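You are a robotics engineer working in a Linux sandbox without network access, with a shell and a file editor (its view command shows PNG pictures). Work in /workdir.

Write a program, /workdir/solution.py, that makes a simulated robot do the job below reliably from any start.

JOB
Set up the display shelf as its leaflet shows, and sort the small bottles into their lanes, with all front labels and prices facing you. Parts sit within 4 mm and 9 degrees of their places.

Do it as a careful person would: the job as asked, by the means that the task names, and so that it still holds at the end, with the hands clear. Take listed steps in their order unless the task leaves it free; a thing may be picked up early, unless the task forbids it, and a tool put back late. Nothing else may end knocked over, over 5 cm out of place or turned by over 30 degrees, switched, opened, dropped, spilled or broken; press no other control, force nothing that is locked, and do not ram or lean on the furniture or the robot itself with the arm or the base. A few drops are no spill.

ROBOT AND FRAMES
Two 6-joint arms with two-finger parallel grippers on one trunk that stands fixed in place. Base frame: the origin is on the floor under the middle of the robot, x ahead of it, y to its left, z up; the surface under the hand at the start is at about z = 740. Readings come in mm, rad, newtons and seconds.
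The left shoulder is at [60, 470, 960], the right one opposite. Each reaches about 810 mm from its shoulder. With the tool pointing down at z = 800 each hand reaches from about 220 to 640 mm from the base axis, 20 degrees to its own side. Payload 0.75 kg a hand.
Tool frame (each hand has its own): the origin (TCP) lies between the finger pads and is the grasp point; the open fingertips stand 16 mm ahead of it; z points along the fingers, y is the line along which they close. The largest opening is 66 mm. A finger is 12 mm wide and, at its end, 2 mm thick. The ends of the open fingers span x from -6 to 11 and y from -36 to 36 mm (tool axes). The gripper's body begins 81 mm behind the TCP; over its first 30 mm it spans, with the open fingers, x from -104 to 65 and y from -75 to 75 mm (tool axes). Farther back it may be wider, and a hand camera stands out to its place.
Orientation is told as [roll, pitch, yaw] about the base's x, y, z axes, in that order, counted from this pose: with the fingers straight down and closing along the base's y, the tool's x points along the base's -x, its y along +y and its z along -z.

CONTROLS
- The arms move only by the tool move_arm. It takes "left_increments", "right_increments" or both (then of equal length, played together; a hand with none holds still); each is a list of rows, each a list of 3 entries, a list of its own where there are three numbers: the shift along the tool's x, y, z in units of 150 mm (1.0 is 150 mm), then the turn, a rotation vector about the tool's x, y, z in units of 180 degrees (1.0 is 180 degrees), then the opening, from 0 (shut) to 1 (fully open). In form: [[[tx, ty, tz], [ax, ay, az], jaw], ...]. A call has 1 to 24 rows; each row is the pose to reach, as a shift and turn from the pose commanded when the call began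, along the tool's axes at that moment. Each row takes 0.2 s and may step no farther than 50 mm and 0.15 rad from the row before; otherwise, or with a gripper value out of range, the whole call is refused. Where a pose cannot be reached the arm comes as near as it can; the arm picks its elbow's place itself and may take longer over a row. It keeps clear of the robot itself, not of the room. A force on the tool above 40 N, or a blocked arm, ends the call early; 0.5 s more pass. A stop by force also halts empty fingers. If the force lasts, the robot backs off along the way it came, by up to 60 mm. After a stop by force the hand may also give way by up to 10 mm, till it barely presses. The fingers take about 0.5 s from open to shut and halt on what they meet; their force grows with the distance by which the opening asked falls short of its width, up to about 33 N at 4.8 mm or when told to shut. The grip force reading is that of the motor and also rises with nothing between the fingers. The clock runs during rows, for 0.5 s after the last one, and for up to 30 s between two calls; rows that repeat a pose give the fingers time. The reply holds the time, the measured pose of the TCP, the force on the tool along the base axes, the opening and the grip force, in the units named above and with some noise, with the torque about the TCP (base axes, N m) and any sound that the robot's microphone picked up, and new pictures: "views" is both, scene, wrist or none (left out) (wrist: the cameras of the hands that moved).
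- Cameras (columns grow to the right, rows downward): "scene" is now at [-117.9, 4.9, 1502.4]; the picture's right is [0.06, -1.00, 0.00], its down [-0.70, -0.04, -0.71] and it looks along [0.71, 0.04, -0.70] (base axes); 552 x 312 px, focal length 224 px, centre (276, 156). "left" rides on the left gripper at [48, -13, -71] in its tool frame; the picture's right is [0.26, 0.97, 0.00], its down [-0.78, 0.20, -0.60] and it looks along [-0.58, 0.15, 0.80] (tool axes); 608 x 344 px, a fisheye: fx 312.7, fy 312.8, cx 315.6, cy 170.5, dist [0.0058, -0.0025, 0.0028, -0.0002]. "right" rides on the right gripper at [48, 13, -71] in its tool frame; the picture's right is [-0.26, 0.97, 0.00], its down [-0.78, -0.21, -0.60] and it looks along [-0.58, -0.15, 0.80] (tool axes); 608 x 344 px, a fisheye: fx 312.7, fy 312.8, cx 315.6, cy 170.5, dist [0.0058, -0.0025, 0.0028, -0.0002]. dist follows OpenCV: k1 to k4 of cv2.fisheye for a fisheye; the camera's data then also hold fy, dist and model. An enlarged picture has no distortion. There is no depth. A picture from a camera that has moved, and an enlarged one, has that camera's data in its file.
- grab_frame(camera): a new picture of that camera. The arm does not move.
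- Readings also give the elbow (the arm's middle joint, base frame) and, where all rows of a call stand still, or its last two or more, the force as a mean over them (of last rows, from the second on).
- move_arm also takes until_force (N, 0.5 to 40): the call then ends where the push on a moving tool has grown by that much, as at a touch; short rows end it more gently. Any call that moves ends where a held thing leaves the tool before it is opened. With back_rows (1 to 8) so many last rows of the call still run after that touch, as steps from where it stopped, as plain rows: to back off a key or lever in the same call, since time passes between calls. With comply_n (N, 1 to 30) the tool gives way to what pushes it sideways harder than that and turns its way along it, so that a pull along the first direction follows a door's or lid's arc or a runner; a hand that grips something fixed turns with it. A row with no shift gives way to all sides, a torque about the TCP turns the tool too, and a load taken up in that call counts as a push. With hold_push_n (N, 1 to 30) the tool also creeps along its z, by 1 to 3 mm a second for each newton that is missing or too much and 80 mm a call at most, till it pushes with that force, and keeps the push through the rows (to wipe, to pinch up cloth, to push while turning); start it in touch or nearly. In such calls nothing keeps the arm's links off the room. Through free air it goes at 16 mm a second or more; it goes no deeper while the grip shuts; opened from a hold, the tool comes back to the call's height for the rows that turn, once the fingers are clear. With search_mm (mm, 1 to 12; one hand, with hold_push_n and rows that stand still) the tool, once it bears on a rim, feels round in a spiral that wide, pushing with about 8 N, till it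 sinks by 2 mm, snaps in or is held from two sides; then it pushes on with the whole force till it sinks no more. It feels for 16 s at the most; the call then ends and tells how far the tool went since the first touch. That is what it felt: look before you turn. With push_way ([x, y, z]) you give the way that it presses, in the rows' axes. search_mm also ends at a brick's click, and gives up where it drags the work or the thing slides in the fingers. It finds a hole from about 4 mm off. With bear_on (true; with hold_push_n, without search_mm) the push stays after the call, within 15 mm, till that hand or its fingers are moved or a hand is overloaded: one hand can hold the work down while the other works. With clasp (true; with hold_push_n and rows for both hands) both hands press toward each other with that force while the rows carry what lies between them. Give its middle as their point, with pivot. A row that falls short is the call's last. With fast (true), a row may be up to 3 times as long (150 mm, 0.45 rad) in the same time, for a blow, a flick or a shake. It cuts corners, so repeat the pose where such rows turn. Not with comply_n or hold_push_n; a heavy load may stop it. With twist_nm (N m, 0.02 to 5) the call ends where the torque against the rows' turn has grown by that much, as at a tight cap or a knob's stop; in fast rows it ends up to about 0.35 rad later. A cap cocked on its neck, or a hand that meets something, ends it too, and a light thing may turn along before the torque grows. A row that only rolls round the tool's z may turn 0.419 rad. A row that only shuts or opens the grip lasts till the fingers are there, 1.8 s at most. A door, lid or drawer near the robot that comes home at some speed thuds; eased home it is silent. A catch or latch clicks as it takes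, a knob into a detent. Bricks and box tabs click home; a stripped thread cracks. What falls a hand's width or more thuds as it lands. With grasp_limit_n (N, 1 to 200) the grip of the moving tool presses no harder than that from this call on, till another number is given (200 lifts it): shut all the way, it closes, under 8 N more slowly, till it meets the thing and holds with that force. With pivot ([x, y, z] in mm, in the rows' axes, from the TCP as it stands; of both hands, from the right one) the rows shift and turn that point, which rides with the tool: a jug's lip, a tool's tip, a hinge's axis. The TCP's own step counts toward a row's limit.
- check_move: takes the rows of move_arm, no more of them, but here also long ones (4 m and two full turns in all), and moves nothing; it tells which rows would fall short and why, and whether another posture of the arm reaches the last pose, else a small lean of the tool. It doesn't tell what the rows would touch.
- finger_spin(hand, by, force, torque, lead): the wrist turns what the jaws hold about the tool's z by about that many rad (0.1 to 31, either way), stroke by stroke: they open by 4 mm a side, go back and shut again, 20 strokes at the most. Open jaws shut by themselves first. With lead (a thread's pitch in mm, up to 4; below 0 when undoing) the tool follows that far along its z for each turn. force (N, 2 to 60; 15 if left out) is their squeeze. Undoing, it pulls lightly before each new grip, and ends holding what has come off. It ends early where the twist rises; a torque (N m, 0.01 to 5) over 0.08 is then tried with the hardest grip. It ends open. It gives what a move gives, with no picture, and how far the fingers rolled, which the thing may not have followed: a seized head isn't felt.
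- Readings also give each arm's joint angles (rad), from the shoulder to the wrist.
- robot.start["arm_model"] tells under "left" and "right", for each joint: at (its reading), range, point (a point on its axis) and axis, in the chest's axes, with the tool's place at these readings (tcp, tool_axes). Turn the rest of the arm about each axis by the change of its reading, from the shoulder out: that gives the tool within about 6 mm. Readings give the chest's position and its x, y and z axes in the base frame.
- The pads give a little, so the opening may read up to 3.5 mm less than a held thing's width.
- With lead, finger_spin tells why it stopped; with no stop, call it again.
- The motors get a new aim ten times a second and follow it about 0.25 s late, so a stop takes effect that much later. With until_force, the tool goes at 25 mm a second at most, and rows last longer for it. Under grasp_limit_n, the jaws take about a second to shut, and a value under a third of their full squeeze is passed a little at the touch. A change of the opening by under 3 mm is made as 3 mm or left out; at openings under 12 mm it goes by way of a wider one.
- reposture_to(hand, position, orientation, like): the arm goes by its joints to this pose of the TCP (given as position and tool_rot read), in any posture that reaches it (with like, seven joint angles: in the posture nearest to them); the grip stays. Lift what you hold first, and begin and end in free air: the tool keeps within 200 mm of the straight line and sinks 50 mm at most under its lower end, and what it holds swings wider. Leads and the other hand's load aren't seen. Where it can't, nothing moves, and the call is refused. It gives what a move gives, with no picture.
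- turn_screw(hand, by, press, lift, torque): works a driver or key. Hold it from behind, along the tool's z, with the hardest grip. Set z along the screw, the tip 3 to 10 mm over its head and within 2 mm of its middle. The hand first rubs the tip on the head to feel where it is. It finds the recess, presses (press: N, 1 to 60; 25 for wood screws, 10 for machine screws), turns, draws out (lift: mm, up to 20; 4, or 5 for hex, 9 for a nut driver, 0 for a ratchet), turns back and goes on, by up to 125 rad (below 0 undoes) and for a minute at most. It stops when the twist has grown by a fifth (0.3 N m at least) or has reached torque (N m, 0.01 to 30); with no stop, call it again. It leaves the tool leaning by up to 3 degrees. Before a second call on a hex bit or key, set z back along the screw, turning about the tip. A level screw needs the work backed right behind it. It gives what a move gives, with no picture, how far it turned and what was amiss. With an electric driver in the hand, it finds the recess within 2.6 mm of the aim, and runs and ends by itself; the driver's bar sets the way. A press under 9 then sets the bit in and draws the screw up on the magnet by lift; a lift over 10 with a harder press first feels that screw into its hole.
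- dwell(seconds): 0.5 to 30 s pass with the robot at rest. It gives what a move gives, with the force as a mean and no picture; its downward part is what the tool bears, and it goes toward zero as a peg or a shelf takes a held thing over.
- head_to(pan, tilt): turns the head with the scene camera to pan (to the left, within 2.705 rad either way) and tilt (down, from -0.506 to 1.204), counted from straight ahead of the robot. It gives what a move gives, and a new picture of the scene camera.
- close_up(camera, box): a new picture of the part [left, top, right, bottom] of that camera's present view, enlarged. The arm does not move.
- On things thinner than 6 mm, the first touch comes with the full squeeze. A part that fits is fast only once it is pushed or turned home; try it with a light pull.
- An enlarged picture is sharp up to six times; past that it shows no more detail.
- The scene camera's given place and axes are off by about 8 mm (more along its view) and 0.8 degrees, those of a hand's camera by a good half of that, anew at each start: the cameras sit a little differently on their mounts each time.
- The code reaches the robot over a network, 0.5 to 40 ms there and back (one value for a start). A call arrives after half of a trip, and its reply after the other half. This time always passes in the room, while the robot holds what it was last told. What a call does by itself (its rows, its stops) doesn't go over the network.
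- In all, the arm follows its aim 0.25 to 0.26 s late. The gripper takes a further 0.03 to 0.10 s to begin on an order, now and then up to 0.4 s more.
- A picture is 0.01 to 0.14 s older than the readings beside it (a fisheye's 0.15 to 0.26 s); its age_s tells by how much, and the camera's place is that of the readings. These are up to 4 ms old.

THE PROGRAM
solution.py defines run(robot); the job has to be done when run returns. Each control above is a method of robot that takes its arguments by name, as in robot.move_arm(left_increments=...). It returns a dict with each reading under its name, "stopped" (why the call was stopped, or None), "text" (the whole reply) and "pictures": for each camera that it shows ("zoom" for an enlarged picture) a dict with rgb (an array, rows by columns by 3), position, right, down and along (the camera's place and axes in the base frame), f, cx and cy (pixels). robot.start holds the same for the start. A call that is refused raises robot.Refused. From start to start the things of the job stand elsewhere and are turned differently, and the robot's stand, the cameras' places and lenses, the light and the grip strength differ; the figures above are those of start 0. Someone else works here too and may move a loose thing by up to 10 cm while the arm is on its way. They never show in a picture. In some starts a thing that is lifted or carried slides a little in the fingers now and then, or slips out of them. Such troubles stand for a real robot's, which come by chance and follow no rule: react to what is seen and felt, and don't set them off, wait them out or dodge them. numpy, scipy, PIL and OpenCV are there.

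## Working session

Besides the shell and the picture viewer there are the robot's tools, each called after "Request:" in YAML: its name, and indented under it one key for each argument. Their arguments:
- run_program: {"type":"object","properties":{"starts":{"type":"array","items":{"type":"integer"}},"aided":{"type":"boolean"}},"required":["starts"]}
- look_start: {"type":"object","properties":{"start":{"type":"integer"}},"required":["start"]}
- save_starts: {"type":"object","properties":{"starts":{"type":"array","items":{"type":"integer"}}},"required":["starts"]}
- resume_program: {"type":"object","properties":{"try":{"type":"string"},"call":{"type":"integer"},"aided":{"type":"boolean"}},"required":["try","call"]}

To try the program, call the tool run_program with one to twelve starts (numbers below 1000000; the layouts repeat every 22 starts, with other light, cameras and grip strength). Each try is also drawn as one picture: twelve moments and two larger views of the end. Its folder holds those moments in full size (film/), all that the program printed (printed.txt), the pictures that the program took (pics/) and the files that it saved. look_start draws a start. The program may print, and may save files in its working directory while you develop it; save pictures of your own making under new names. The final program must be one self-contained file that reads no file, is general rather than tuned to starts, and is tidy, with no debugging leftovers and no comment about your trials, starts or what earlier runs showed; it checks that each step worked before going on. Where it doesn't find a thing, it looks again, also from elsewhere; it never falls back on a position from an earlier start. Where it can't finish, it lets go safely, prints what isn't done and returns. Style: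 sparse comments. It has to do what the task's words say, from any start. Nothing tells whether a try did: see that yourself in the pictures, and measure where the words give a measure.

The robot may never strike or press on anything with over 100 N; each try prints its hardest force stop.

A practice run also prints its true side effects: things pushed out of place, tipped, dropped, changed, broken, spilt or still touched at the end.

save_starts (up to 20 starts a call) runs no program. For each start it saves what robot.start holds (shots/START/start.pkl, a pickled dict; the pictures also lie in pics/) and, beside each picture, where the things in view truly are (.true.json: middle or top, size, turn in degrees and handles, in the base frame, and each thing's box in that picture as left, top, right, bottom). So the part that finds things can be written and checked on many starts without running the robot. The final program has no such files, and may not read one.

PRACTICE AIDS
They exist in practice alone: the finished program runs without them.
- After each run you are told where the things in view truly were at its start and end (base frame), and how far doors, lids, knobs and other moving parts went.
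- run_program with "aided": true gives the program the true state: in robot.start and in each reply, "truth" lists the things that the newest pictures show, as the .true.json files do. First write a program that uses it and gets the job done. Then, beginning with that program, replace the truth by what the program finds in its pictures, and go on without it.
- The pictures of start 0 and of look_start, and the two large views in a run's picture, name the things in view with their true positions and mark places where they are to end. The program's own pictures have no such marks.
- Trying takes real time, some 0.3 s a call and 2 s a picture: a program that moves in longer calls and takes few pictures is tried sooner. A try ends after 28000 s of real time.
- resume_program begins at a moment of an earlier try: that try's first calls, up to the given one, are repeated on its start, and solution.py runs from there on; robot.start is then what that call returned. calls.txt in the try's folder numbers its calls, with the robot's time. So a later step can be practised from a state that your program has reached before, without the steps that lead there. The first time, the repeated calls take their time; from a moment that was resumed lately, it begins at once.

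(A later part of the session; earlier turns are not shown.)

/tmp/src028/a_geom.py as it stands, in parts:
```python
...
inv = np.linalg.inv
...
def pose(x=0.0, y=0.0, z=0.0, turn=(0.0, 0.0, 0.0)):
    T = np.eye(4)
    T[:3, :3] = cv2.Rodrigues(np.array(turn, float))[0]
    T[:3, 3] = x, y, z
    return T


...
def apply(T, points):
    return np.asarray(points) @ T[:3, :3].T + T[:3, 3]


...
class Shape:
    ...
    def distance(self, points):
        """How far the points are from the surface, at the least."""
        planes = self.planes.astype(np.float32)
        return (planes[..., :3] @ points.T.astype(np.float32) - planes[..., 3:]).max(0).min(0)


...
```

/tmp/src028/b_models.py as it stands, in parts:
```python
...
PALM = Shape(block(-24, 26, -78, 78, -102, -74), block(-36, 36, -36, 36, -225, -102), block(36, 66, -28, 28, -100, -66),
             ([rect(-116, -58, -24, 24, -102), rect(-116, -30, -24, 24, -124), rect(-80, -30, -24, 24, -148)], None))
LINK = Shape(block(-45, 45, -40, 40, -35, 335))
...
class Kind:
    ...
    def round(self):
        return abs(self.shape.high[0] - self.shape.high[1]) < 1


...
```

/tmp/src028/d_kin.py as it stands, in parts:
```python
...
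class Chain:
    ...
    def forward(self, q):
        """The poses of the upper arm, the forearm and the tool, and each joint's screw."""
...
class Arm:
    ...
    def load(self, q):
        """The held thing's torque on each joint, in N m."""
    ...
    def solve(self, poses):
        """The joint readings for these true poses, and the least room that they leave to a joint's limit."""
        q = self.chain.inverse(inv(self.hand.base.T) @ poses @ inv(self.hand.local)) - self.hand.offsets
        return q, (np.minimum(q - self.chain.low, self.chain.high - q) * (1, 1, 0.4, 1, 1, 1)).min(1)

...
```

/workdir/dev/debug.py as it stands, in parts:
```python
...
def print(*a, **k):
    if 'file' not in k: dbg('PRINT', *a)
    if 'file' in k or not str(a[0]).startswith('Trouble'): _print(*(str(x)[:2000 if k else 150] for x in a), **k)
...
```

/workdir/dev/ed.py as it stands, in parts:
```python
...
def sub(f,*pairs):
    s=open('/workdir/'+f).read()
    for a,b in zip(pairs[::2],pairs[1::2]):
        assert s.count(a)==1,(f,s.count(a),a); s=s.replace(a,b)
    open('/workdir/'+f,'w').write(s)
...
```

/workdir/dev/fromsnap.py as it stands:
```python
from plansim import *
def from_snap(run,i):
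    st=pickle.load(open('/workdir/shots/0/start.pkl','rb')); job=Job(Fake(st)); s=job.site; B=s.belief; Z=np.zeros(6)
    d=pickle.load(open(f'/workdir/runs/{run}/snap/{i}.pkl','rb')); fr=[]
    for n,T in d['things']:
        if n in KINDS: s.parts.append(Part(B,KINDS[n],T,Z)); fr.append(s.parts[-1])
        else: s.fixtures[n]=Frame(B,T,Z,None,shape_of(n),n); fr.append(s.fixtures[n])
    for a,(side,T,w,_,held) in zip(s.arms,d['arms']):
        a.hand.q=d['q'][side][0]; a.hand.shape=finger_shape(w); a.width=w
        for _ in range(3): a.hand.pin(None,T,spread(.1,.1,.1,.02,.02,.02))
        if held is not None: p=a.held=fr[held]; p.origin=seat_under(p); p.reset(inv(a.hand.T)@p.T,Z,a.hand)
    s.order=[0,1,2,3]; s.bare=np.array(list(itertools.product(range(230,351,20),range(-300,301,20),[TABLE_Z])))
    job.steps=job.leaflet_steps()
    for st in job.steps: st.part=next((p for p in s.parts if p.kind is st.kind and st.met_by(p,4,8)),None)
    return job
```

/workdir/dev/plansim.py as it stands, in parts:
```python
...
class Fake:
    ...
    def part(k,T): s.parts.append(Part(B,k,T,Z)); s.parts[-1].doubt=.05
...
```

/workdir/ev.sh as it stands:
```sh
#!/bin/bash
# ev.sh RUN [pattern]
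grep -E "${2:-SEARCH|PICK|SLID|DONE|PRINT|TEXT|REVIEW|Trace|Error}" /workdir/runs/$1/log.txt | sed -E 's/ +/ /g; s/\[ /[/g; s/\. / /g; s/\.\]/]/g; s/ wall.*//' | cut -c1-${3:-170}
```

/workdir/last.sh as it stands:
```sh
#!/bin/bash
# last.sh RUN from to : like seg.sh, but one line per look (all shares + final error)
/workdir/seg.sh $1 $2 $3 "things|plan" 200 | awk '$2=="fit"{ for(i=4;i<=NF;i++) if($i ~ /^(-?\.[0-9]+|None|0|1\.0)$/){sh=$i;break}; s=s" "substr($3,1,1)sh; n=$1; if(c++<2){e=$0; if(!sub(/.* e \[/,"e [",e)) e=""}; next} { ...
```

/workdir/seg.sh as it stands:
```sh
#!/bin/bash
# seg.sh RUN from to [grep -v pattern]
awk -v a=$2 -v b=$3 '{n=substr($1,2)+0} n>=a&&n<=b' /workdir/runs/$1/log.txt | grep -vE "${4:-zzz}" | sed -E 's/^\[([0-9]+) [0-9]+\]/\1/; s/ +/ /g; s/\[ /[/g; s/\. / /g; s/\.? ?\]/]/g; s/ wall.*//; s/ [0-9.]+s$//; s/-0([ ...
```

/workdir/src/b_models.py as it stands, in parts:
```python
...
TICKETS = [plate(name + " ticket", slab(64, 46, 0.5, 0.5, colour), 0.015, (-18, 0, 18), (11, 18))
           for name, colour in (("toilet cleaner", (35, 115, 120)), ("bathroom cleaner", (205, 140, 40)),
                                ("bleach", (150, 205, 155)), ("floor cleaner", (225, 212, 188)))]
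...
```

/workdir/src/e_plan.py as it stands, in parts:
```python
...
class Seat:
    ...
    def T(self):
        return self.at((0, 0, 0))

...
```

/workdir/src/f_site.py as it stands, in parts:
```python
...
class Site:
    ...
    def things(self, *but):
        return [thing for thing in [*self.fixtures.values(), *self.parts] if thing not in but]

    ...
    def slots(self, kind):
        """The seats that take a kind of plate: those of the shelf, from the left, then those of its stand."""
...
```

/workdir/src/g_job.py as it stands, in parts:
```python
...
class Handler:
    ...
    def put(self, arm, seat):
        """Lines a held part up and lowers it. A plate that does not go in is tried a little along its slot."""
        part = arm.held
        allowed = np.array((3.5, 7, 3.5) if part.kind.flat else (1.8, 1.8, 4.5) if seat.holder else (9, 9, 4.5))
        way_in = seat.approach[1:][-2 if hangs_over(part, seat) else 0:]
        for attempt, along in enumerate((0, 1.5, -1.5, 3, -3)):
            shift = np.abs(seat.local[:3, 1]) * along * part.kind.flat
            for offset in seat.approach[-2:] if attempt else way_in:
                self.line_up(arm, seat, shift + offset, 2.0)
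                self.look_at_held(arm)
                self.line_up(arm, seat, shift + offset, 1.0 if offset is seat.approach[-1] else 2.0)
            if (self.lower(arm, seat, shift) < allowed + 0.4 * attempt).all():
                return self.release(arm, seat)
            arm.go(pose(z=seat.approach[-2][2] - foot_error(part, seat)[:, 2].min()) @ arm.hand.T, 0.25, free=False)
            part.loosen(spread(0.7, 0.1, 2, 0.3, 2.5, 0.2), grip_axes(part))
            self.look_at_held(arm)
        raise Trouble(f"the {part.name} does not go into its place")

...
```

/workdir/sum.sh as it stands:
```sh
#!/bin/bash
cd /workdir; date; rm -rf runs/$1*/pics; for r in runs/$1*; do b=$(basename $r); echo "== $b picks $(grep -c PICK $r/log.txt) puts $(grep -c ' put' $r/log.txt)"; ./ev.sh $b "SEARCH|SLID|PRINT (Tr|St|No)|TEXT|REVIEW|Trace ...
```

```bash
cd /workdir; grep -E "^\[(25[0-9]|26[0-4]) " runs/030_start245/log.txt | sed -E 's/ +/ /g; s/bathroom cleaner //' | cut -c1-130
```

```text
[250 318] go right [ 325. -287. 839.] err [3.1 1.3 5.6] [ 0.4 -0.9 -0.1] w 14.8 
[250 318] go right [ 325. -287. 839.] err [3.1 1.3 5.6] [ 0.4 -0.9 -0.1] w 14.8 
[251 319] go right [ 325. -287. 824.] err [-0.7 -0.4 -0.6] [ 0. 0.1 -0.2] w 14.8 
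[253 319] fit right 4 things 0.8 [ 0.1 -0.2 0.5 -0. 0. 0. ] 0.1s
[253 319] fit scene ticket 0.82 [ 0. 0.1 -0.1 -0. 0. 0.1] est-true [-4.3 -6.1 0.1] yaw -0 tilt 0/0 0.0s
[253 319] fit right ticket 0.81 [-0.1 0.1 -0. -0. -0. -0.5] est-true [-4.4 -6. 0.1] yaw -1 tilt 0/0 0.0s
[253 319] fit scene ticket 0.91 [ 0.5 -0.2 -0. 0. -0. 1.5] est-true [-3.9 -6.5 0.1] yaw 1 tilt 0/0 0.0s
[253 319] fit right ticket 0.81 [-0.5 0.5 -0.1 -0. -0.1 -1.9] est-true [-4.3 -5.9 0. ] yaw -1 tilt 0/0 0.0s
[254 321] go right [ 325. -286. 790.] err [-0.2 0.1 -1.8] [-0.1 0.1 0. ] w 14.8 
[255 322] grip right 0 2.9 33.3 shift [0. 0. 0.1 0.1 0.2 0.2]
[256 324] go right [ 324. -286. 818.] err [-0.2 0.6 0.9] [-0.1 -0.3 0.4] w 2.9 F[0.1, -0.8, -5.7]
[258 324] fit right 4 things 0.81 [ 0. -0.2 0. -0. -0. 0. ] 0.1s
[258 324] fit scene ticket 0.94 [ 0.8 -0.9 1.1 0.1 -0.7 0.1] est-true [-4.5 -7.2 0.8] yaw -0 tilt 1/0 0.0s
[258 324] fit right ticket 0.46 FAIL est-true [-4.5 -7.2 0.8] yaw -0 tilt 1/0 0.0s
[258 324] fit scene ticket 0.93 [ 0.4 -0.8 1.7 0.3 -0.6 0.2] est-true [-4.8 -7.1 1.6] yaw -0 tilt 1/0 0.0s
[258 324] fit right ticket 0.64 [-2.9 0.3 3.8 -0.7 1.4 -0.1] est-true [-6.9 -5.9 5.3] yaw -0 tilt 1/0 0.0s
[258 324] SLID [-2.5 -0.4 5.5 -0.4 0.9 0. ]
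[258 324] plan ticket 10.3 0.1s
[258 324] CARRY right ticket [379. -2. 757. -0. -0. -0.]
[259 329] go right [381. 2. 866.] err [-2. -0.3 -3.4] [-0.2 0.5 -0.1] w 2.9 
[261 329] fit right 4 things 0.83 [ 0. -0.3 -0. 0. -0. 0.1] 0.1s
[261 329] fit scene ticket 0.91 [-0. 0.4 -0.6 0.1 -0. -0. ] est-true [-6.3 -6.1 4.5] yaw -0 tilt 1/0 0.0s
[261 329] fit right ticket 0.75 [ 0.3 -0.1 -0. -0. -0.2 0.1] est-true [-6.1 -6.1 4.3] yaw -0 tilt 0/0 0.0s
[261 329] fit scene ticket 0.93 [ 0. 0.6 -0.7 0. -0. -0.1] est-true [-6.2 -5.8 4.4] yaw -0 tilt 1/0 0.0s
[261 329] fit right ticket 0.72 [ 0.3 -0.1 -0. -0.3 -0.2 0.1] est-true [-6. -5.8 4.2] yaw -0 tilt 1/0 0.0s
[261 329] put
[262 332] go right [381. 2. 809.] err [-1.1 0.4 -1.3] [-0.1 -0.1 0.3] w 2.9 
[264 332] fit right 4 things 0.79 [-0.1 0.1 0.1 -0. 0. 0. ] 0.1s
[264 332] fit scene ticket None FAIL est-true [-5.9 -6.2 4.2] yaw 0 tilt 0/1 0.0s
[264 332] fit right ticket 0.73 [-0.1 -0. 0.3 0.1 0.1 -0. ] est-true [-6. -6.2 4.5] yaw 0 tilt 0/1 0.0s
[264 332] fit scene ticket None FAIL est-true [-5.9 -6.2 4.2] yaw 0 tilt 0/1 0.0s
[264 332] fit right ticket 0.87 [-0.1 -1.2 -0.5 -2.9 0. -0.2] est-true [-6. -6.2 3.7] yaw 0 tilt 3/1 0.0s
[264 332] SLID [-0.1 -1.2 -0.6 -2.9 0. -0.2]
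```

```bash
cd /workdir/dev; python3 - <<'EOF'
from ed import *
sub('src/g_job.py','''        for attempt, along in enumerate((0, 1.5, -1.5, 3, -3)):
            shift = np.abs(seat.local[:3, 1]) * along * part.kind.flat
''','''        nudges = [(0, 0), (0, 1.5), (0, -1.5), (-2, 0), (2, 0), (0, 3), (0, -3)] if part.kind.flat else 5 * [(0, 0)]
        for attempt, nudge in enumerate(nudges):
            shift = np.abs(seat.local[:3, :2]) @ nudge
''','allowed + 0.4 * attempt).all()','allowed + 0.4 * min(attempt, 4)).all()','is tried a little along its slot.','is tried a little to each side.')
EOF
cd ..; ./build.sh dev/debug.py; rm -rf runs/029*/snap
```

```text
2221 solution.py
```

Request:
run_program:
  starts: [248,249,250,251,252,253]
  aided: true

```text
start 248: the program ran to its end; ended at 1236 s after 1073 calls; force stops 0; side effects: none; picture: runs/031_start248/film.png
truly, at the start (base frame, mm): lane divider middle [341.0, 450.0, 775.0], turned -127.0 degrees; lane divider middle [368.0, 429.0, 775.0], turned -127.0 degrees; lane divider middle [396.0, 409.0, 775.0], turned -127.0 degrees; front guard middle [647.0, 117.0, 768.0], turned -90.0 degrees; toilet cleaner ticket middle [319.0, -239.0, 771.0], turned -121.0 degrees; bathroom cleaner ticket middle [327.0, -132.0, 771.0], turned -121.0 degrees; bleach ticket middle [278.0, -215.0, 771.0], turned -121.0 degrees; floor cleaner ticket middle [368.0, -157.0, 771.0], turned -121.0 degrees; small bleach bottle middle [527.0, 532.0, 837.0], turned 49.0 degrees; small toilet cleaner bottle middle [526.0, 446.0, 829.0], turned -83.0 degrees; small floor cleaner bottle middle [525.0, 356.0, 829.0], turned 81.0 degrees; small bathroom cleaner bottle middle [605.0, 531.0, 829.0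], turned -105.0 degrees; small toilet cleaner bottle middle [605.0, 442.0, 829.0], turned 104.0 degrees; small bleach bottle middle [603.0, 355.0, 837.0], turned -161.0 degrees; small bathroom cleaner bottle middle [522.0, -142.0, 829.0], turned 107.0 degrees; small floor cleaner bottle middle [539.0, -228.0, 829.0], turned -89.0 degrees
truly, at the end (base frame, mm): lane divider middle [496.0, 192.0, 783.0], turned 0.0 degrees; lane divider middle [496.0, 37.0, 783.0], turned 0.0 degrees; lane divider middle [496.0, 115.0, 783.0], turned 0.0 degrees; front guard middle [408.0, 115.0, 776.0], turned -90.0 degrees; toilet cleaner ticket middle [383.0, 231.0, 779.0], turned -90.0 degrees; bathroom cleaner ticket middle [383.0, 154.0, 779.0], turned -90.0 degrees; bleach ticket middle [383.0, 76.0, 779.0], turned -90.0 degrees; floor cleaner ticket middle [383.0, -1.0, 779.0], turned -90.0 degrees; small bleach bottle middle [543.0, 75.0, 849.0], turned -90.0 degrees; small toilet cleaner bottle middle [542.0, 234.0, 841.0], turned -86.0 degrees; small floor cleaner bottle middle [447.0, -1.0, 842.0], turned -89.0 degrees; small bathroom cleaner bottle middle [543.0, 152.0, 841.0], turned -90.0 degrees; small toilet cleaner bottle middle [495.0, 230.0, 841.0], turned -89.0 degrees; small bleach bottle middle [493.0, 75.0, 849.0], turned -91.0 degrees; small bathroom cleaner bottle middle [448.0, 153.0, 841.0], turned -91.0 degrees; small floor cleaner bottle middle [544.0, -1.0, 842.0], turned -90.0 degrees
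The display is set up.

start 249: the program ran to its end; ended at 1173 s after 1043 calls; force stops 0; side effects: none; picture: runs/031_start249/film.png
truly, at the start (base frame, mm): lane divider middle [386.0, 389.0, 775.0], turned -96.0 degrees; lane divider middle [420.0, 385.0, 775.0], turned -96.0 degrees; lane divider middle [454.0, 381.0, 775.0], turned -96.0 degrees; front guard middle [641.0, 57.0, 768.0], turned -86.0 degrees; toilet cleaner ticket middle [358.0, -310.0, 771.0], turned -115.0 degrees; bathroom cleaner ticket middle [355.0, -203.0, 771.0], turned -115.0 degrees; bleach ticket middle [315.0, -290.0, 771.0], turned -115.0 degrees; floor cleaner ticket middle [398.0, -223.0, 771.0], turned -115.0 degrees; small bleach bottle middle [541.0, 516.0, 837.0], turned 56.0 degrees; small toilet cleaner bottle middle [550.0, 429.0, 829.0], turned -76.0 degrees; small floor cleaner bottle middle [559.0, 340.0, 829.0], turned 88.0 degrees; small bathroom cleaner bottle middle [619.0, 523.0, 829.0], turned -98.0 degrees; small toilet cleaner bottle middle [628.0, 435.0, 829.0], turned 111.0 degrees; small bleach bottle middle [636.0, 348.0, 837.0], turned -154.0 degrees; small bathroom cleaner bottle middle [539.0, -180.0, 829.0], turned 96.0 degrees; small floor cleaner bottle middle [539.0, -268.0, 829.0], turned -100.0 degrees
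truly, at the end (base frame, mm): lane divider middle [495.0, 143.0, 783.0], turned -180.0 degrees; lane divider middle [494.0, 65.0, 783.0], turned 180.0 degrees; lane divider middle [494.0, -13.0, 783.0], turned 180.0 degrees; front guard middle [408.0, 65.0, 776.0], turned -90.0 degrees; toilet cleaner ticket middle [383.0, 182.0, 779.0], turned -90.0 degrees; bathroom cleaner ticket middle [383.0, 104.0, 779.0], turned -90.0 degrees; bleach ticket middle [383.0, 26.0, 779.0], turned -90.0 degrees; floor cleaner ticket middle [383.0, -51.0, 779.0], turned -90.0 degrees; small bleach bottle middle [542.0, 24.0, 849.0], turned -89.0 degrees; small toilet cleaner bottle middle [541.0, 182.0, 841.0], turned -87.0 degrees; small floor cleaner bottle middle [448.0, -51.0, 842.0], turned -89.0 degrees; small bathroom cleaner bottle middle [541.0, 102.0, 841.0], turned -90.0 degrees; small toilet cleaner bottle middle [494.0, 182.0, 841.0], turned -89.0 degrees; small bleach bottle middle [495.0, 25.0, 849.0], turned -90.0 degrees; small bathroom cleaner bottle middle [447.0, 103.0, 841.0], turned -91.0 degrees; small floor cleaner bottle middle [543.0, -50.0, 842.0], turned -90.0 degrees
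The display is set up.

start 250: the program ran to its end; ended at 1163 s after 999 calls; force stops 1, the hardest at 40 N; side effects: none; picture: runs/031_start250/film.png
truly, at the start (base frame, mm): lane divider middle [393.0, 337.0, 775.0], turned -87.0 degrees; lane divider middle [427.0, 339.0, 775.0], turned -87.0 degrees; lane divider middle [461.0, 341.0, 775.0], turned -87.0 degrees; front guard middle [633.0, 15.0, 768.0], turned -92.0 degrees; toilet cleaner ticket middle [315.0, -300.0, 771.0], turned -87.0 degrees; bathroom cleaner ticket middle [262.0, -207.0, 771.0], turned -87.0 degrees; bleach ticket middle [267.0, -303.0, 771.0], turned -87.0 degrees; floor cleaner ticket middle [310.0, -205.0, 771.0], turned -87.0 degrees; small bleach bottle middle [544.0, 442.0, 837.0], turned 48.0 degrees; small toilet cleaner bottle middle [541.0, 355.0, 829.0], turned -84.0 degrees; small floor cleaner bottle middle [538.0, 266.0, 829.0], turned 80.0 degrees; small bathroom cleaner bottle middle [622.0, 439.0, 829.0], turned -106.0 degrees; small toilet cleaner bottle middle [619.0, 350.0, 829.0], turned 103.0 degrees; small bleach bottle middle [616.0, 264.0, 837.0], turned -162.0 degrees; small bathroom cleaner bottle middle [539.0, -236.0, 829.0], turned 101.0 degrees; small floor cleaner bottle middle [546.0, -324.0, 829.0], turned -95.0 degrees
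truly, at the end (base frame, mm): lane divider middle [496.0, -63.0, 783.0], turned 180.0 degrees; lane divider middle [495.0, 15.0, 783.0], turned 180.0 degrees; lane divider middle [494.0, 93.0, 783.0], turned -180.0 degrees; front guard middle [408.0, 15.0, 776.0], turned -90.0 degrees; toilet cleaner ticket middle [383.0, 133.0, 779.0], turned -90.0 degrees; bathroom cleaner ticket middle [383.0, 55.0, 779.0], turned -90.0 degrees; bleach ticket middle [383.0, -24.0, 779.0], turned -90.0 degrees; floor cleaner ticket middle [383.0, -101.0, 779.0], turned -90.0 degrees; small bleach bottle middle [447.0, -25.0, 849.0], turned -90.0 degrees; small toilet cleaner bottle middle [543.0, 133.0, 841.0], turned -87.0 degrees; small floor cleaner bottle middle [448.0, -101.0, 842.0], turned -89.0 degrees; small bathroom cleaner bottle middle [542.0, 53.0, 841.0], turned -90.0 degrees; small toilet cleaner bottle middle [494.0, 131.0, 841.0], turned -90.0 degrees; small bleach bottle middle [494.0, -25.0, 849.0], turned -89.0 degrees; small bathroom cleaner bottle middle [448.0, 55.0, 841.0], turned -91.0 degrees; small floor cleaner bottle middle [543.0, -104.0, 842.0], turned -90.0 degrees
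The display is set up.

start 251: the program ran to its end; ended at 1174 s after 1043 calls; force stops 0; side effects: none; picture: runs/031_start251/film.png
truly, at the start (base frame, mm): lane divider middle [299.0, 365.0, 775.0], turned -77.0 degrees; lane divider middle [332.0, 373.0, 775.0], turned -77.0 degrees; lane divider middle [365.0, 381.0, 775.0], turned -77.0 degrees; front guard middle [652.0, 99.0, 768.0], turned -92.0 degrees; toilet cleaner ticket middle [435.0, -320.0, 771.0], turned -86.0 degrees; bathroom cleaner ticket middle [381.0, -227.0, 771.0], turned -86.0 degrees; bleach ticket middle [387.0, -323.0, 771.0], turned -86.0 degrees; floor cleaner ticket middle [429.0, -224.0, 771.0], turned -86.0 degrees; small bleach bottle middle [557.0, 515.0, 837.0], turned 52.0 degrees; small toilet cleaner bottle middle [559.0, 428.0, 829.0], turned -80.0 degrees; small floor cleaner bottle middle [562.0, 339.0, 829.0], turned 84.0 degrees; small bathroom cleaner bottle middle [635.0, 517.0, 829.0], turned -102.0 degrees; small toilet cleaner bottle middle [638.0, 428.0, 829.0], turned 107.0 degrees; small bleach bottle middle [640.0, 341.0, 837.0], turned -158.0 degrees; small bathroom cleaner bottle middle [553.0, -181.0, 829.0], turned 95.0 degrees; small floor cleaner bottle middle [551.0, -269.0, 829.0], turned -101.0 degrees
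truly, at the end (base frame, mm): lane divider middle [496.0, 143.0, 783.0], turned 0.0 degrees; lane divider middle [494.0, -13.0, 783.0], turned 0.0 degrees; lane divider middle [496.0, 65.0, 783.0], turned -180.0 degrees; front guard middle [408.0, 65.0, 776.0], turned -90.0 degrees; toilet cleaner ticket middle [383.0, 181.0, 779.0], turned -90.0 degrees; bathroom cleaner ticket middle [383.0, 104.0, 779.0], turned -90.0 degrees; bleach ticket middle [383.0, 27.0, 779.0], turned -90.0 degrees; floor cleaner ticket middle [383.0, -52.0, 779.0], turned -90.0 degrees; small bleach bottle middle [543.0, 24.0, 849.0], turned -89.0 degrees; small toilet cleaner bottle middle [542.0, 183.0, 841.0], turned -87.0 degrees; small floor cleaner bottle middle [448.0, -52.0, 842.0], turned -88.0 degrees; small bathroom cleaner bottle middle [545.0, 104.0, 841.0], turned -90.0 degrees; small toilet cleaner bottle middle [495.0, 181.0, 841.0], turned -90.0 degrees; small bleach bottle middle [496.0, 26.0, 849.0], turned -91.0 degrees; small bathroom cleaner bottle middle [448.0, 105.0, 841.0], turned -91.0 degrees; small floor cleaner bottle middle [543.0, -51.0, 842.0], turned -89.0 degrees
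The display is set up.

start 252: the program ran to its end; ended at 1307 s after 1145 calls; force stops 0; side effects: none; picture: runs/031_start252/film.png
truly, at the start (base frame, mm): lane divider middle [283.0, 365.0, 775.0], turned -71.0 degrees; lane divider middle [315.0, 376.0, 775.0], turned -71.0 degrees; lane divider middle [347.0, 387.0, 775.0], turned -71.0 degrees; front guard middle [638.0, 67.0, 768.0], turned -88.0 degrees; toilet cleaner ticket middle [329.0, -249.0, 771.0], turned -91.0 degrees; bathroom cleaner ticket middle [283.0, -152.0, 771.0], turned -91.0 degrees; bleach ticket middle [281.0, -248.0, 771.0], turned -91.0 degrees; floor cleaner ticket middle [331.0, -153.0, 771.0], turned -91.0 degrees; small bleach bottle middle [518.0, 481.0, 837.0], turned 51.0 degrees; small toilet cleaner bottle middle [519.0, 394.0, 829.0], turned -81.0 degrees; small floor cleaner bottle middle [521.0, 305.0, 829.0], turned 83.0 degrees; small bathroom cleaner bottle middle [596.0, 482.0, 829.0], turned -103.0 degrees; small toilet cleaner bottle middle [598.0, 393.0, 829.0], turned 106.0 degrees; small bleach bottle middle [599.0, 306.0, 837.0], turned -159.0 degrees; small bathroom cleaner bottle middle [539.0, -194.0, 829.0], turned 94.0 degrees; small floor cleaner bottle middle [536.0, -282.0, 829.0], turned -102.0 degrees
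truly, at the end (base frame, mm): lane divider middle [496.0, 143.0, 783.0], turned 0.0 degrees; lane divider middle [495.0, 65.0, 783.0], turned 180.0 degrees; lane divider middle [496.0, -13.0, 783.0], turned 0.0 degrees; front guard middle [408.0, 65.0, 776.0], turned -90.0 degrees; toilet cleaner ticket middle [383.0, 182.0, 779.0], turned -90.0 degrees; bathroom cleaner ticket middle [383.0, 105.0, 779.0], turned -90.0 degrees; bleach ticket middle [383.0, 26.0, 779.0], turned -91.0 degrees; floor cleaner ticket middle [384.0, -52.0, 779.0], turned -90.0 degrees; small bleach bottle middle [495.0, 26.0, 849.0], turned -89.0 degrees; small toilet cleaner bottle middle [542.0, 183.0, 841.0], turned -87.0 degrees; small floor cleaner bottle middle [445.0, -53.0, 842.0], turned -91.0 degrees; small bathroom cleaner bottle middle [541.0, 104.0, 841.0], turned -90.0 degrees; small toilet cleaner bottle middle [494.0, 183.0, 841.0], turned -88.0 degrees; small bleach bottle middle [544.0, 26.0, 849.0], turned -89.0 degrees; small bathroom cleaner bottle middle [449.0, 106.0, 841.0], turned -91.0 degrees; small floor cleaner bottle middle [544.0, -50.0, 842.0], turned -89.0 degrees
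The display is set up.

start 253: the program ran to its end; ended at 1153 s after 981 calls; force stops 0; side effects: none; picture: runs/031_start253/film.png
truly, at the start (base frame, mm): lane divider middle [322.0, 429.0, 775.0], turned -113.0 degrees; lane divider middle [354.0, 416.0, 775.0], turned -113.0 degrees; lane divider middle [385.0, 403.0, 775.0], turned -113.0 degrees; front guard middle [655.0, 121.0, 768.0], turned -89.0 degrees; toilet cleaner ticket middle [381.0, -244.0, 771.0], turned -74.0 degrees; bathroom cleaner ticket middle [309.0, -165.0, 771.0], turned -74.0 degrees; bleach ticket middle [335.0, -257.0, 771.0], turned -74.0 degrees; floor cleaner ticket middle [355.0, -151.0, 771.0], turned -74.0 degrees; small bleach bottle middle [529.0, 548.0, 837.0], turned 46.0 degrees; small toilet cleaner bottle middle [523.0, 461.0, 829.0], turned -86.0 degrees; small floor cleaner bottle middle [517.0, 372.0, 829.0], turned 78.0 degrees; small bathroom cleaner bottle middle [607.0, 543.0, 829.0], turned -108.0 degrees; small toilet cleaner bottle middle [601.0, 454.0, 829.0], turned 101.0 degrees; small bleach bottle middle [595.0, 367.0, 837.0], turned -164.0 degrees; small bathroom cleaner bottle middle [528.0, -141.0, 829.0], turned 93.0 degrees; small floor cleaner bottle middle [524.0, -229.0, 829.0], turned -103.0 degrees
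truly, at the end (base frame, mm): lane divider middle [496.0, 193.0, 783.0], turned 0.0 degrees; lane divider middle [496.0, 115.0, 783.0], turned 0.0 degrees; lane divider middle [496.0, 37.0, 783.0], turned 0.0 degrees; front guard middle [408.0, 115.0, 776.0], turned -90.0 degrees; toilet cleaner ticket middle [383.0, 232.0, 779.0], turned -90.0 degrees; bathroom cleaner ticket middle [383.0, 154.0, 779.0], turned -90.0 degrees; bleach ticket middle [383.0, 77.0, 779.0], turned -90.0 degrees; floor cleaner ticket middle [384.0, -2.0, 779.0], turned -90.0 degrees; small bleach bottle middle [543.0, 75.0, 849.0], turned -90.0 degrees; small toilet cleaner bottle middle [542.0, 233.0, 841.0], turned -87.0 degrees; small floor cleaner bottle middle [448.0, -4.0, 842.0], turned -89.0 degrees; small bathroom cleaner bottle middle [543.0, 153.0, 841.0], turned -90.0 degrees; small toilet cleaner bottle middle [495.0, 232.0, 841.0], turned -88.0 degrees; small bleach bottle middle [495.0, 75.0, 849.0], turned -91.0 degrees; small bathroom cleaner bottle middle [449.0, 152.0, 841.0], turned -91.0 degrees; small floor cleaner bottle middle [545.0, -1.0, 842.0], turned -89.0 degrees
The display is set up.
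```

```bash
cd /workdir; ./sum.sh 031 | grep -vE "SLID|REVIEW|10011" | cut -c1-150; cat > dev/final.py <<'EOF'
import sys,glob,pickle,os,numpy as np
np.set_printoptions(suppress=True,precision=1,linewidth=200)
allE={}
for run in sorted(sum([glob.glob(f'/workdir/runs/{p}*') for p in sys.argv[1:]],[])):
    ids=sorted(int(f[:-4]) for f in os.listdir(run+'/snap') if f.endswith('pkl') and int(f[:-4])<9000); slots={}
    for i in ids:
        d=pickle.load(open(f'{run}/snap/{i}.pkl','rb')); sh=dict(d['things']).get('shelf')
        if sh is None: continue
        ox,oy=8+50*round((sh[0,3]-8)/50),15+50*round((sh[1,3]-15)/50)
        for t in d['truth']:
            if 'bottle' not in t['name']: continue
            lane=['toilet','bathroom','bleach','floor'].index(t['name'].split()[1]); c=np.array(t['centre'])
            for r,x in enumerate((134.7,86.8,38.9)):
                e=c[:2]-(ox+x,oy+117-78*lane)
                if np.hypot(*e)<15: slots[lane,r]=np.r_[e,(t['yaw']+270)%360-180]
    for k,v in slots.items(): allE.setdefault(k,[]).append(v)
    V=np.array(list(slots.values())); print(os.path.basename(run),len(slots),'worst',np.sort(np.hypot(V[:,0],V[:,1]))[-3:],'yaw',np.abs(V[:,2]).max())
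for k in sorted(allE): V=np.array(allE[k]); print(k,len(V),V.mean(0),V.std(0))
EOF
cd dev; python3 final.py 030 031
```

```text
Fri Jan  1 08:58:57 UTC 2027
== 031_start248 picks 26 puts 26
== 031_start249 picks 25 puts 25
== 031_start250 picks 24 puts 24
[179 218] TEXT stopped in row 3 (left hand): the force on the tool passed its limit at 40 N (the readings are from after the stop); the commanded pose
[180 219] PRINT Trouble: the left arm stopped: stopped in row 3 (left hand): the force on the tool passed its limit at 40 N (the readings are from aft
[199 248] PRINT Trouble: the left arm cannot reach its aim.
== 031_start251 picks 24 puts 23
== 031_start252 picks 27 puts 26
== 031_start253 picks 24 puts 24
030_start242 8 worst [1.6 2.7 3. ] yaw 3.0
030_start243 8 worst [1.2 1.3 2.1] yaw 3.0
030_start244 8 worst [2.3 2.3 2.5] yaw 3.0
030_start245 8 worst [1.2 1.3 1.6] yaw 2.0
030_start246 8 worst [1.6 2.3 3. ] yaw 3.0
030_start247 8 worst [1.5 1.6 1.6] yaw 3.0
031_start248 8 worst [2.  2.1 2.1] yaw 4.0
031_start249 8 worst [2.  2.1 2.6] yaw 3.0
031_start250 8 worst [1.5 1.5 2. ] yaw 3.0
031_start251 8 worst [1.5 2.  2.3] yaw 3.0
031_start252 8 worst [2.1 2.4 2.9] yaw 3.0
031_start253 8 worst [2.3 2.5 2.9] yaw 3.0
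(0, 0) 12 [-0.5  0.4  2.9] [0.6 0.9 0.5]
(0, 1) 12 [-0.4 -0.4  1.4] [1.1 1.  1. ]
(1, 0) 9 [ 0.5 -1.  -0.2] [1.5 0.8 0.6]
(1, 1) 4 [ 0.2 -1.  -0.2] [1.2 0.7 0.4]
(1, 2) 11 [ 1.  -0.4 -0.6] [0.9 1.1 0.5]
(2, 0) 10 [ 0.5 -0.8  0.7] [0.6 0.7 0.5]
(2, 1) 12 [ 0.4 -0.3 -0.2] [0.9 0.7 0.8]
(2, 2) 2 [0.1 0.  1. ] [0. 1. 1.]
(3, 0) 12 [1.1 0.4 0.5] [0.7 1.1 0.5]
(3, 1) 1 [0.2 0.  1. ] [0. 0. 0.]
(3, 2) 11 [ 0.5 -0.1  0.5] [0.9 0.9 1.1]
```

```bash
cd /workdir; ./ev.sh 031_start250 "PICK" 150 | awk -F'[][ ]' '$2>130 && $2<215'; ./last.sh 031_start250 160 216 115
```

```text
[135 164] PICK left divider [467 337 748 -0 -0 3] tool z [0.15, 0.18, -0.97] x [0.07, -0.98, -0.17] at [-5 2 38] room 0.47
[169 202] PICK left front guard [637 9 748 -0 -0 -3] tool z [0.18, -0.35, -0.92] x [0.12, 0.94, -0.33] at [-5 111 37] room 0.06
[189 232] PICK left front guard [636 9 748 0 1 -3] tool z [0.21, -0.35, -0.91] x [0.13, 0.93, -0.33] at [-6 111 37] room 0.09
160 s.91 l.92 s.91 l.92 e [4.9 -4.8 -.8] yaw -1 tilt 0/1
161 go left [501 88 800] err [.7 .7 -.4] [0 .2 0] w 2.9 F[1.0, -.9, 3.7]
162 go left [501 88 793] err [.7 0 3.1] [-.2 -.1 .2] w 2.9 F[-1.6, .9, 7.2]
164 s.82 l.93 s.83 l.92 e [5.8 -4.6 -.8] yaw 0 tilt 0/0
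164 release [-.4 .8 -.7 .2 .8 -1.1] [.1 -.1 .2]
165 go left [501 88 796] err [-.1 0 -.3] [0 0 0] w 2.9 F[.7, -1.1, 5.3]
166 grip left 15.0 14.8 .1 shift [1.5 .7 2.1 -.1 .1 .1]
167 go left [500 89 843] err [-.2 1.5 -4] [.4 .1 0] w 14.8 
169 s.89 l.88 s.89 l.89 e [5.2 -4.5 1] yaw 0 tilt 0/0
169 DONE divider [-.2 .1 0 0 0 .4] e [5.2 -4.5 1] yaw 0 tilt 0/0
169 PICK left front guard [637 9 748 0 0 -3] tool z [.18, -.35, -.92] x [.12, .94, -.33] at [-5 111 37] room .06
170 go left [500 90 853] err [-.7 .1 -2.5] [0 .1 0] w 24.8 
171 go left [636 121 850] err [-1.3 .2 0] [0 -.1 -.2] w 24.8 
172 go left [636 121 820] err [-2.1 1.7 -7.5] [.4 .9 -.3] w 24.8 
174 s.96 l.86 s.96 l.87 e [3.9 -5.9 -.1] yaw -1 tilt 1/0
175 go left [637 120 820] err [.4 -.1 2.7] [.1 .1 0] w 24.8 
176 go left [637 120 785] err [.6 .3 6] [-.1 -.3 .2] w 24.8 
177 go left [637 120 785] err [3.4 -1.5 8] [-.5 -1.1 0] w 24.8 
178 go left [637 120 785] err [.8 -1.1 7.4] [-.4 -.3 -.1] w 24.8 
179 TEXT stopped in row 3 (left hand): the force on the tool passed its limit at 40 N (the readings are from after 
180 PRINT Trouble: the left arm stopped: stopped in row 3 (left hand): the force on the tool passed its limit at 40
181 go left [642 118 820] err [-1.5 .8 -6.9] [.3 .6 -.1] w 24.8 
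182 go left [552 142 917] err [2 -.9 -1.7] [.1 .2 .2] w 24.8 
183 go left [402 340 998] err [-.6 .4 5.8] [-.1 -.7 -.1] w 24.8 
184 go left [250 540 1080] err [-1 -.7 3.2] [.4 -.8 -.3] w 24.8 
184 go left [250 540 1080] err [-1 -.7 3.2] [.4 -.8 -.3] w 24.8 
186 s.9 s.89 s.86 s.86 s.84 s.84 s.91 s.93 e [3.1 -5.5 -.4] yaw 0 tilt 0/0
186 label 0 doubt 4
187 s.9 s.9 s.89 s.88 s.89 s.91 s.81 s.83 s.87 s.87 
187 label -2 doubt 4
187 s.87 s.88 s.86 s.9 s.91 s.91 s.91 s.91 e [6.5 -4.7 .3] yaw 0 tilt 0/0
187 label 0 doubt 4
189 s.89 s.89 s.9 s.9 s.95 s.92 s.94 s.89 s.89 s.86 s.91 e [4.4 -5.2 1.4] yaw 0 tilt 0/0
189 REVIEW 1.4/0 .9/0 .3/0 None None None None None None None None None None None None None None None None None she
189 PICK left front guard [636 9 748 0 1 -3] tool z [.21, -.35, -.91] x [.13, .93, -.33] at [-6 111 37] room .09
190 go left [248 539 1115] err [3 1.8 -2.6] [-.2 .7 .1] w 28.1 
191 go left [636 120 894] err [-2.3 3.1 -12.5] [.5 1.5 0] w 28.1 
192 go left [636 120 819] err [-.6 -1.5 -4.9] [.1 .3 0] w 28.1 
194 s.96 l.86 s.96 l.87 e [3.8 -6 -.3] yaw -1 tilt 1/0
195 go left [636 120 785] err [1.1 .1 -.7] [-.1 -.2 .2] w 28.1 
196 grip left 0 3.2 26.4 shift [-.4 .4 .2 0 -.1 .4]
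197 go left [638 120 814] err [.9 -.6 -2.3] [-.1 .1 .2] w 4.3 F[3.7, -1.5, -5.4]
199 s.75 l.53 s.95 l.84 e [-.8 -5.4 3.2] yaw -1 tilt 14/13
199 SLID [.9 .5 -19.7 2.1 -.2 .3]
199 put
199 PRINT Trouble: the left arm cannot reach its aim.
200 grip left 0 3.2 26.3 shift [-.1 .3 -.5 -.1 -.1 0]
202 s.41 l.45 s.34 l.46 s.81 l.61 s.91 l.92 s.37 l.62 s.48 l.3 sNone l.28 
202 SWUNG [-.2 -.2 3.5 -1.8 .1 0] lean 14 pads [-.1 111.6 45.2] e [5.5 -5.8 -.8] yaw 0 tilt 14/14
202 CARRY left front guard [412 11 757 0 0 0]
203 go left [639 119 872] err [.7 -.4 0] [-.1 -.1 0] w 3.2 
205 s.92 l.98 e [5 -5.8 -.6] yaw 0 tilt 14/14
206 go left [409 121 912] err [1.6 -1.4 2.9] [-.5 -.4 0] w 3.2 
208 s.96 l.92 e [4.5 -4.1 -.2] yaw 0 tilt 1/1
208 put
209 go left [412 122 850] err [-.3 -.2 .3] [0 -.3 -.3] w 3.2 
211 s.95 l.91 e [4 -4.2 0] yaw -1 tilt 1/0
212 go left [413 122 837] err [-2.1 1.2 -.7] [.4 .3 .2] w 3.2 
213 go left [413 122 837] err [1.8 -2.1 1.4] [-.3 -.2 -.1] w 3.2 
214 go left [413 122 837] err [.1 -.1 -.6] [0 -.1 .1] w 3.2 
216 s.94 l.97 e [4.1 -4.8 -.2] yaw 0 tilt 0/1
```

```bash
cd /workdir/dev; sed -n 50,100p ../src/b_models.py; python3 - <<'EOF'
from fromsnap import *
job=from_snap('031_start250',174); s=job.site; a=s.arms[0]
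H=pose(z=791-a.hand.T[2,3])@a.hand.T
print(a.solve(H[None]), a.chain.low,a.chain.high)
q=a.solve(H[None])[0][0]; fore=a.shoulder@a.chain.forward(q)[1]
for t in s.things():
    for n,P in (('palm',apply(H,PALM.skin)),('fing',apply(H,a.hand.shape.skin)),('fore',apply(fore,LINK.skin))):
        d=t.shape.distance(apply(inv(t.T),P))
        if d.min()<25: print(t.name,t.T[:3,3],n,d.min().round(1),apply(inv(H),P[d.argmin()]),P[d.argmin()])
EOF
ls ../runs/031_start250/film
```

```text
def tray_shape(depth=81.0, width=134.0, height=24.0):
    return Shape(block(-depth, depth, -width, width, 0, TRAY_FLOOR, CARD),
                 *paired("x", block(depth - 3, depth, -width, width, 0, height, CARD)),
                 *paired("y", block(-depth, depth, width - 3, width, 0, height, CARD)), slack=1.0)


def leaflet_shape():
    """The page with its plan of the lanes and its top row of drawings."""
    drawing = [[(x, y, z) for y, z in ((196, 208), (174, 240), (104, 224), (122, 194))] for x in (-0.2, 0)]
    lofts = [block(0, 2, -210, 210, 0, 297, WHITE), block(-0.2, 0, -155, -46, 12, 80, INK), (drawing, INK)]
    for y in (-100, -200.5, -301):
        lofts += moved([(drawing, GREY)], 0, y)
    return Shape(*((apply(LEAFLET_PAGE, rings), colour) for rings, colour in lofts), slack=1.5)


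def slab(length, height, low_radius, top_radius, colour):
    outline = []
    for k, radius in enumerate((low_radius, low_radius, top_radius, top_radius)):
        y, z = (length / 2 - radius) * (1, -1, -1, 1)[k], (radius, height - radius)[k > 1]
        for angle in -np.pi / 2 * (k + np.linspace(0, 1, 2 + int(radius ** 0.6))):
            outline.append((y + radius * np.cos(angle), z + radius * np.sin(angle)))
    return [[(x, y, z) for y, z in outline] for x in (-2, 2)], colour


def turned(colour, *sections):
    """A loft through sections: (z, radius) or (z, half depth, half width, y of the middle, squareness)."""
    angles = np.arange(20) * np.pi / 10
    rings = []
    for z, depth, *rest in sections:
        width, middle, power = rest or (depth, 0, 2)
        x, y = np.cos(angles), np.sin(angles)
        size = (np.abs(x) ** power + np.abs(y) ** power) ** (-1 / power)
        rings.append(np.c_[depth * x * size, middle + width * y * size, np.full(len(x), z)])
    return rings, colour


@functools.lru_cache(maxsize=64)
def finger_shape(opening):
    y = opening / 2
    tip, waist = rect(-1.4, 8.7, y - 0.1, y + 0.9, 15.8), rect(-16.0, 17.05, y + 3.9, y + 20.05, -26.05)
    root = [waist, rect(-27, 32, y + 6, y + 26, -44), rect(-29, 34, y + 7, y + 30, -54),
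            rect(-22, 28, y + 7, y + 30, -76)]
    return Shape(*paired("y", ([tip, waist], BLACK), (root, None)))


PALM = Shape(block(-24, 26, -78, 78, -102, -74), block(-36, 36, -36, 36, -225, -102), block(36, 66, -28, 28, -100, -66),
             ([rect(-116, -58, -24, 24, -102), rect(-116, -30, -24, 24, -124), rect(-80, -30, -24, 24, -148)], None))
LINK = Shape(block(-45, 45, -40, 40, -35, 335))
PLATFORM = Shape(block(-60, 180, -760, 760, 0, 92, INK), *paired("y", block(-10, 130, 400, 540, 92, 200)), slack=2.0)
SHELF, TRAY = shelf_shape(), tray_shape()
LEAFLET_PAGE = pose(z=6) @ about("y", 28.5 * DEG)
(array([[ 0.46,  1.14,  0.61,  0.32,  1.03, -1.28]]), array([0.06])) [-3.04 -1.81  0.48 -3.04  0.15 -3.04] [3.04 1.21 3.1  3.04 2.19 3.04]
shelf [411.79  10.82 740.  ] fing 15.0 [ 10. -32. -26.] [599.31 143.38 805.29]
guard stand [637.01   9.19 740.  ] fing 10.9 [  9. -12.  16.] [626.   127.03 770.87]
floor cleaner [543.83 260.88 743.84] palm 16.1 [  18.  -52. -102.] [567.54 178.02 868.78]
floor cleaner [543.83 260.88 743.84] fore 23.0 [  73.6   -38.43 -193.72] [571.27 261.13 937.83]
toilet cleaner [624.46 345.03 744.13] palm 23.9 [ 66.  -6. -89.] [620.2  216.38 850.19]
bleach [621.52 257.8  744.14] palm 14.4 [  66.   -6. -100.] [618.3  220.17 860.34]
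bleach [621.52 257.8  744.14] fore 7.4 [  63.09   -2.91 -173.93] [608.26 242.79 930.14]
front guard [636.72   9.09 747.94] fing 2.8 [-2. 13.  4.] [647.17 119.68 790.57]
00_0s.png
01_28s.png
02_87s.png
03_129s.png
04_182s.png
05_286s.png
06_393s.png
07_612s.png
08_719s.png
09_842s.png
10_1041s.png
11_1163s.png
```

```bash
cd /workdir && ls && cat build.sh && wc -l src/*.py && df -h . | tail -1
```

```text
all.txt
build.sh
crop.py
dev
ev.sh
f.png
fl.sh
last.sh
m.png
mont.py
pics
runs
seg.sh
shots
solution.py
src
start0
sum.sh
zz.sh
#!/bin/bash
# build.sh [extra files...]  -> solution.py
cd /workdir; cat src/[a-y]_*.py "$@" > solution.py; python3 -c "import ast;ast.parse(open('solution.py').read())"; wc -l solution.py
   276 src/a_geom.py
   162 src/b_models.py
    36 src/b_products.py
   260 src/c_vision.py
    49 src/c_wide.py
   213 src/d_kin.py
   263 src/e_plan.py
   355 src/f_site.py
   527 src/g_job.py
  2141 total
/dev/vda        252G   14G   68G  17% /
```

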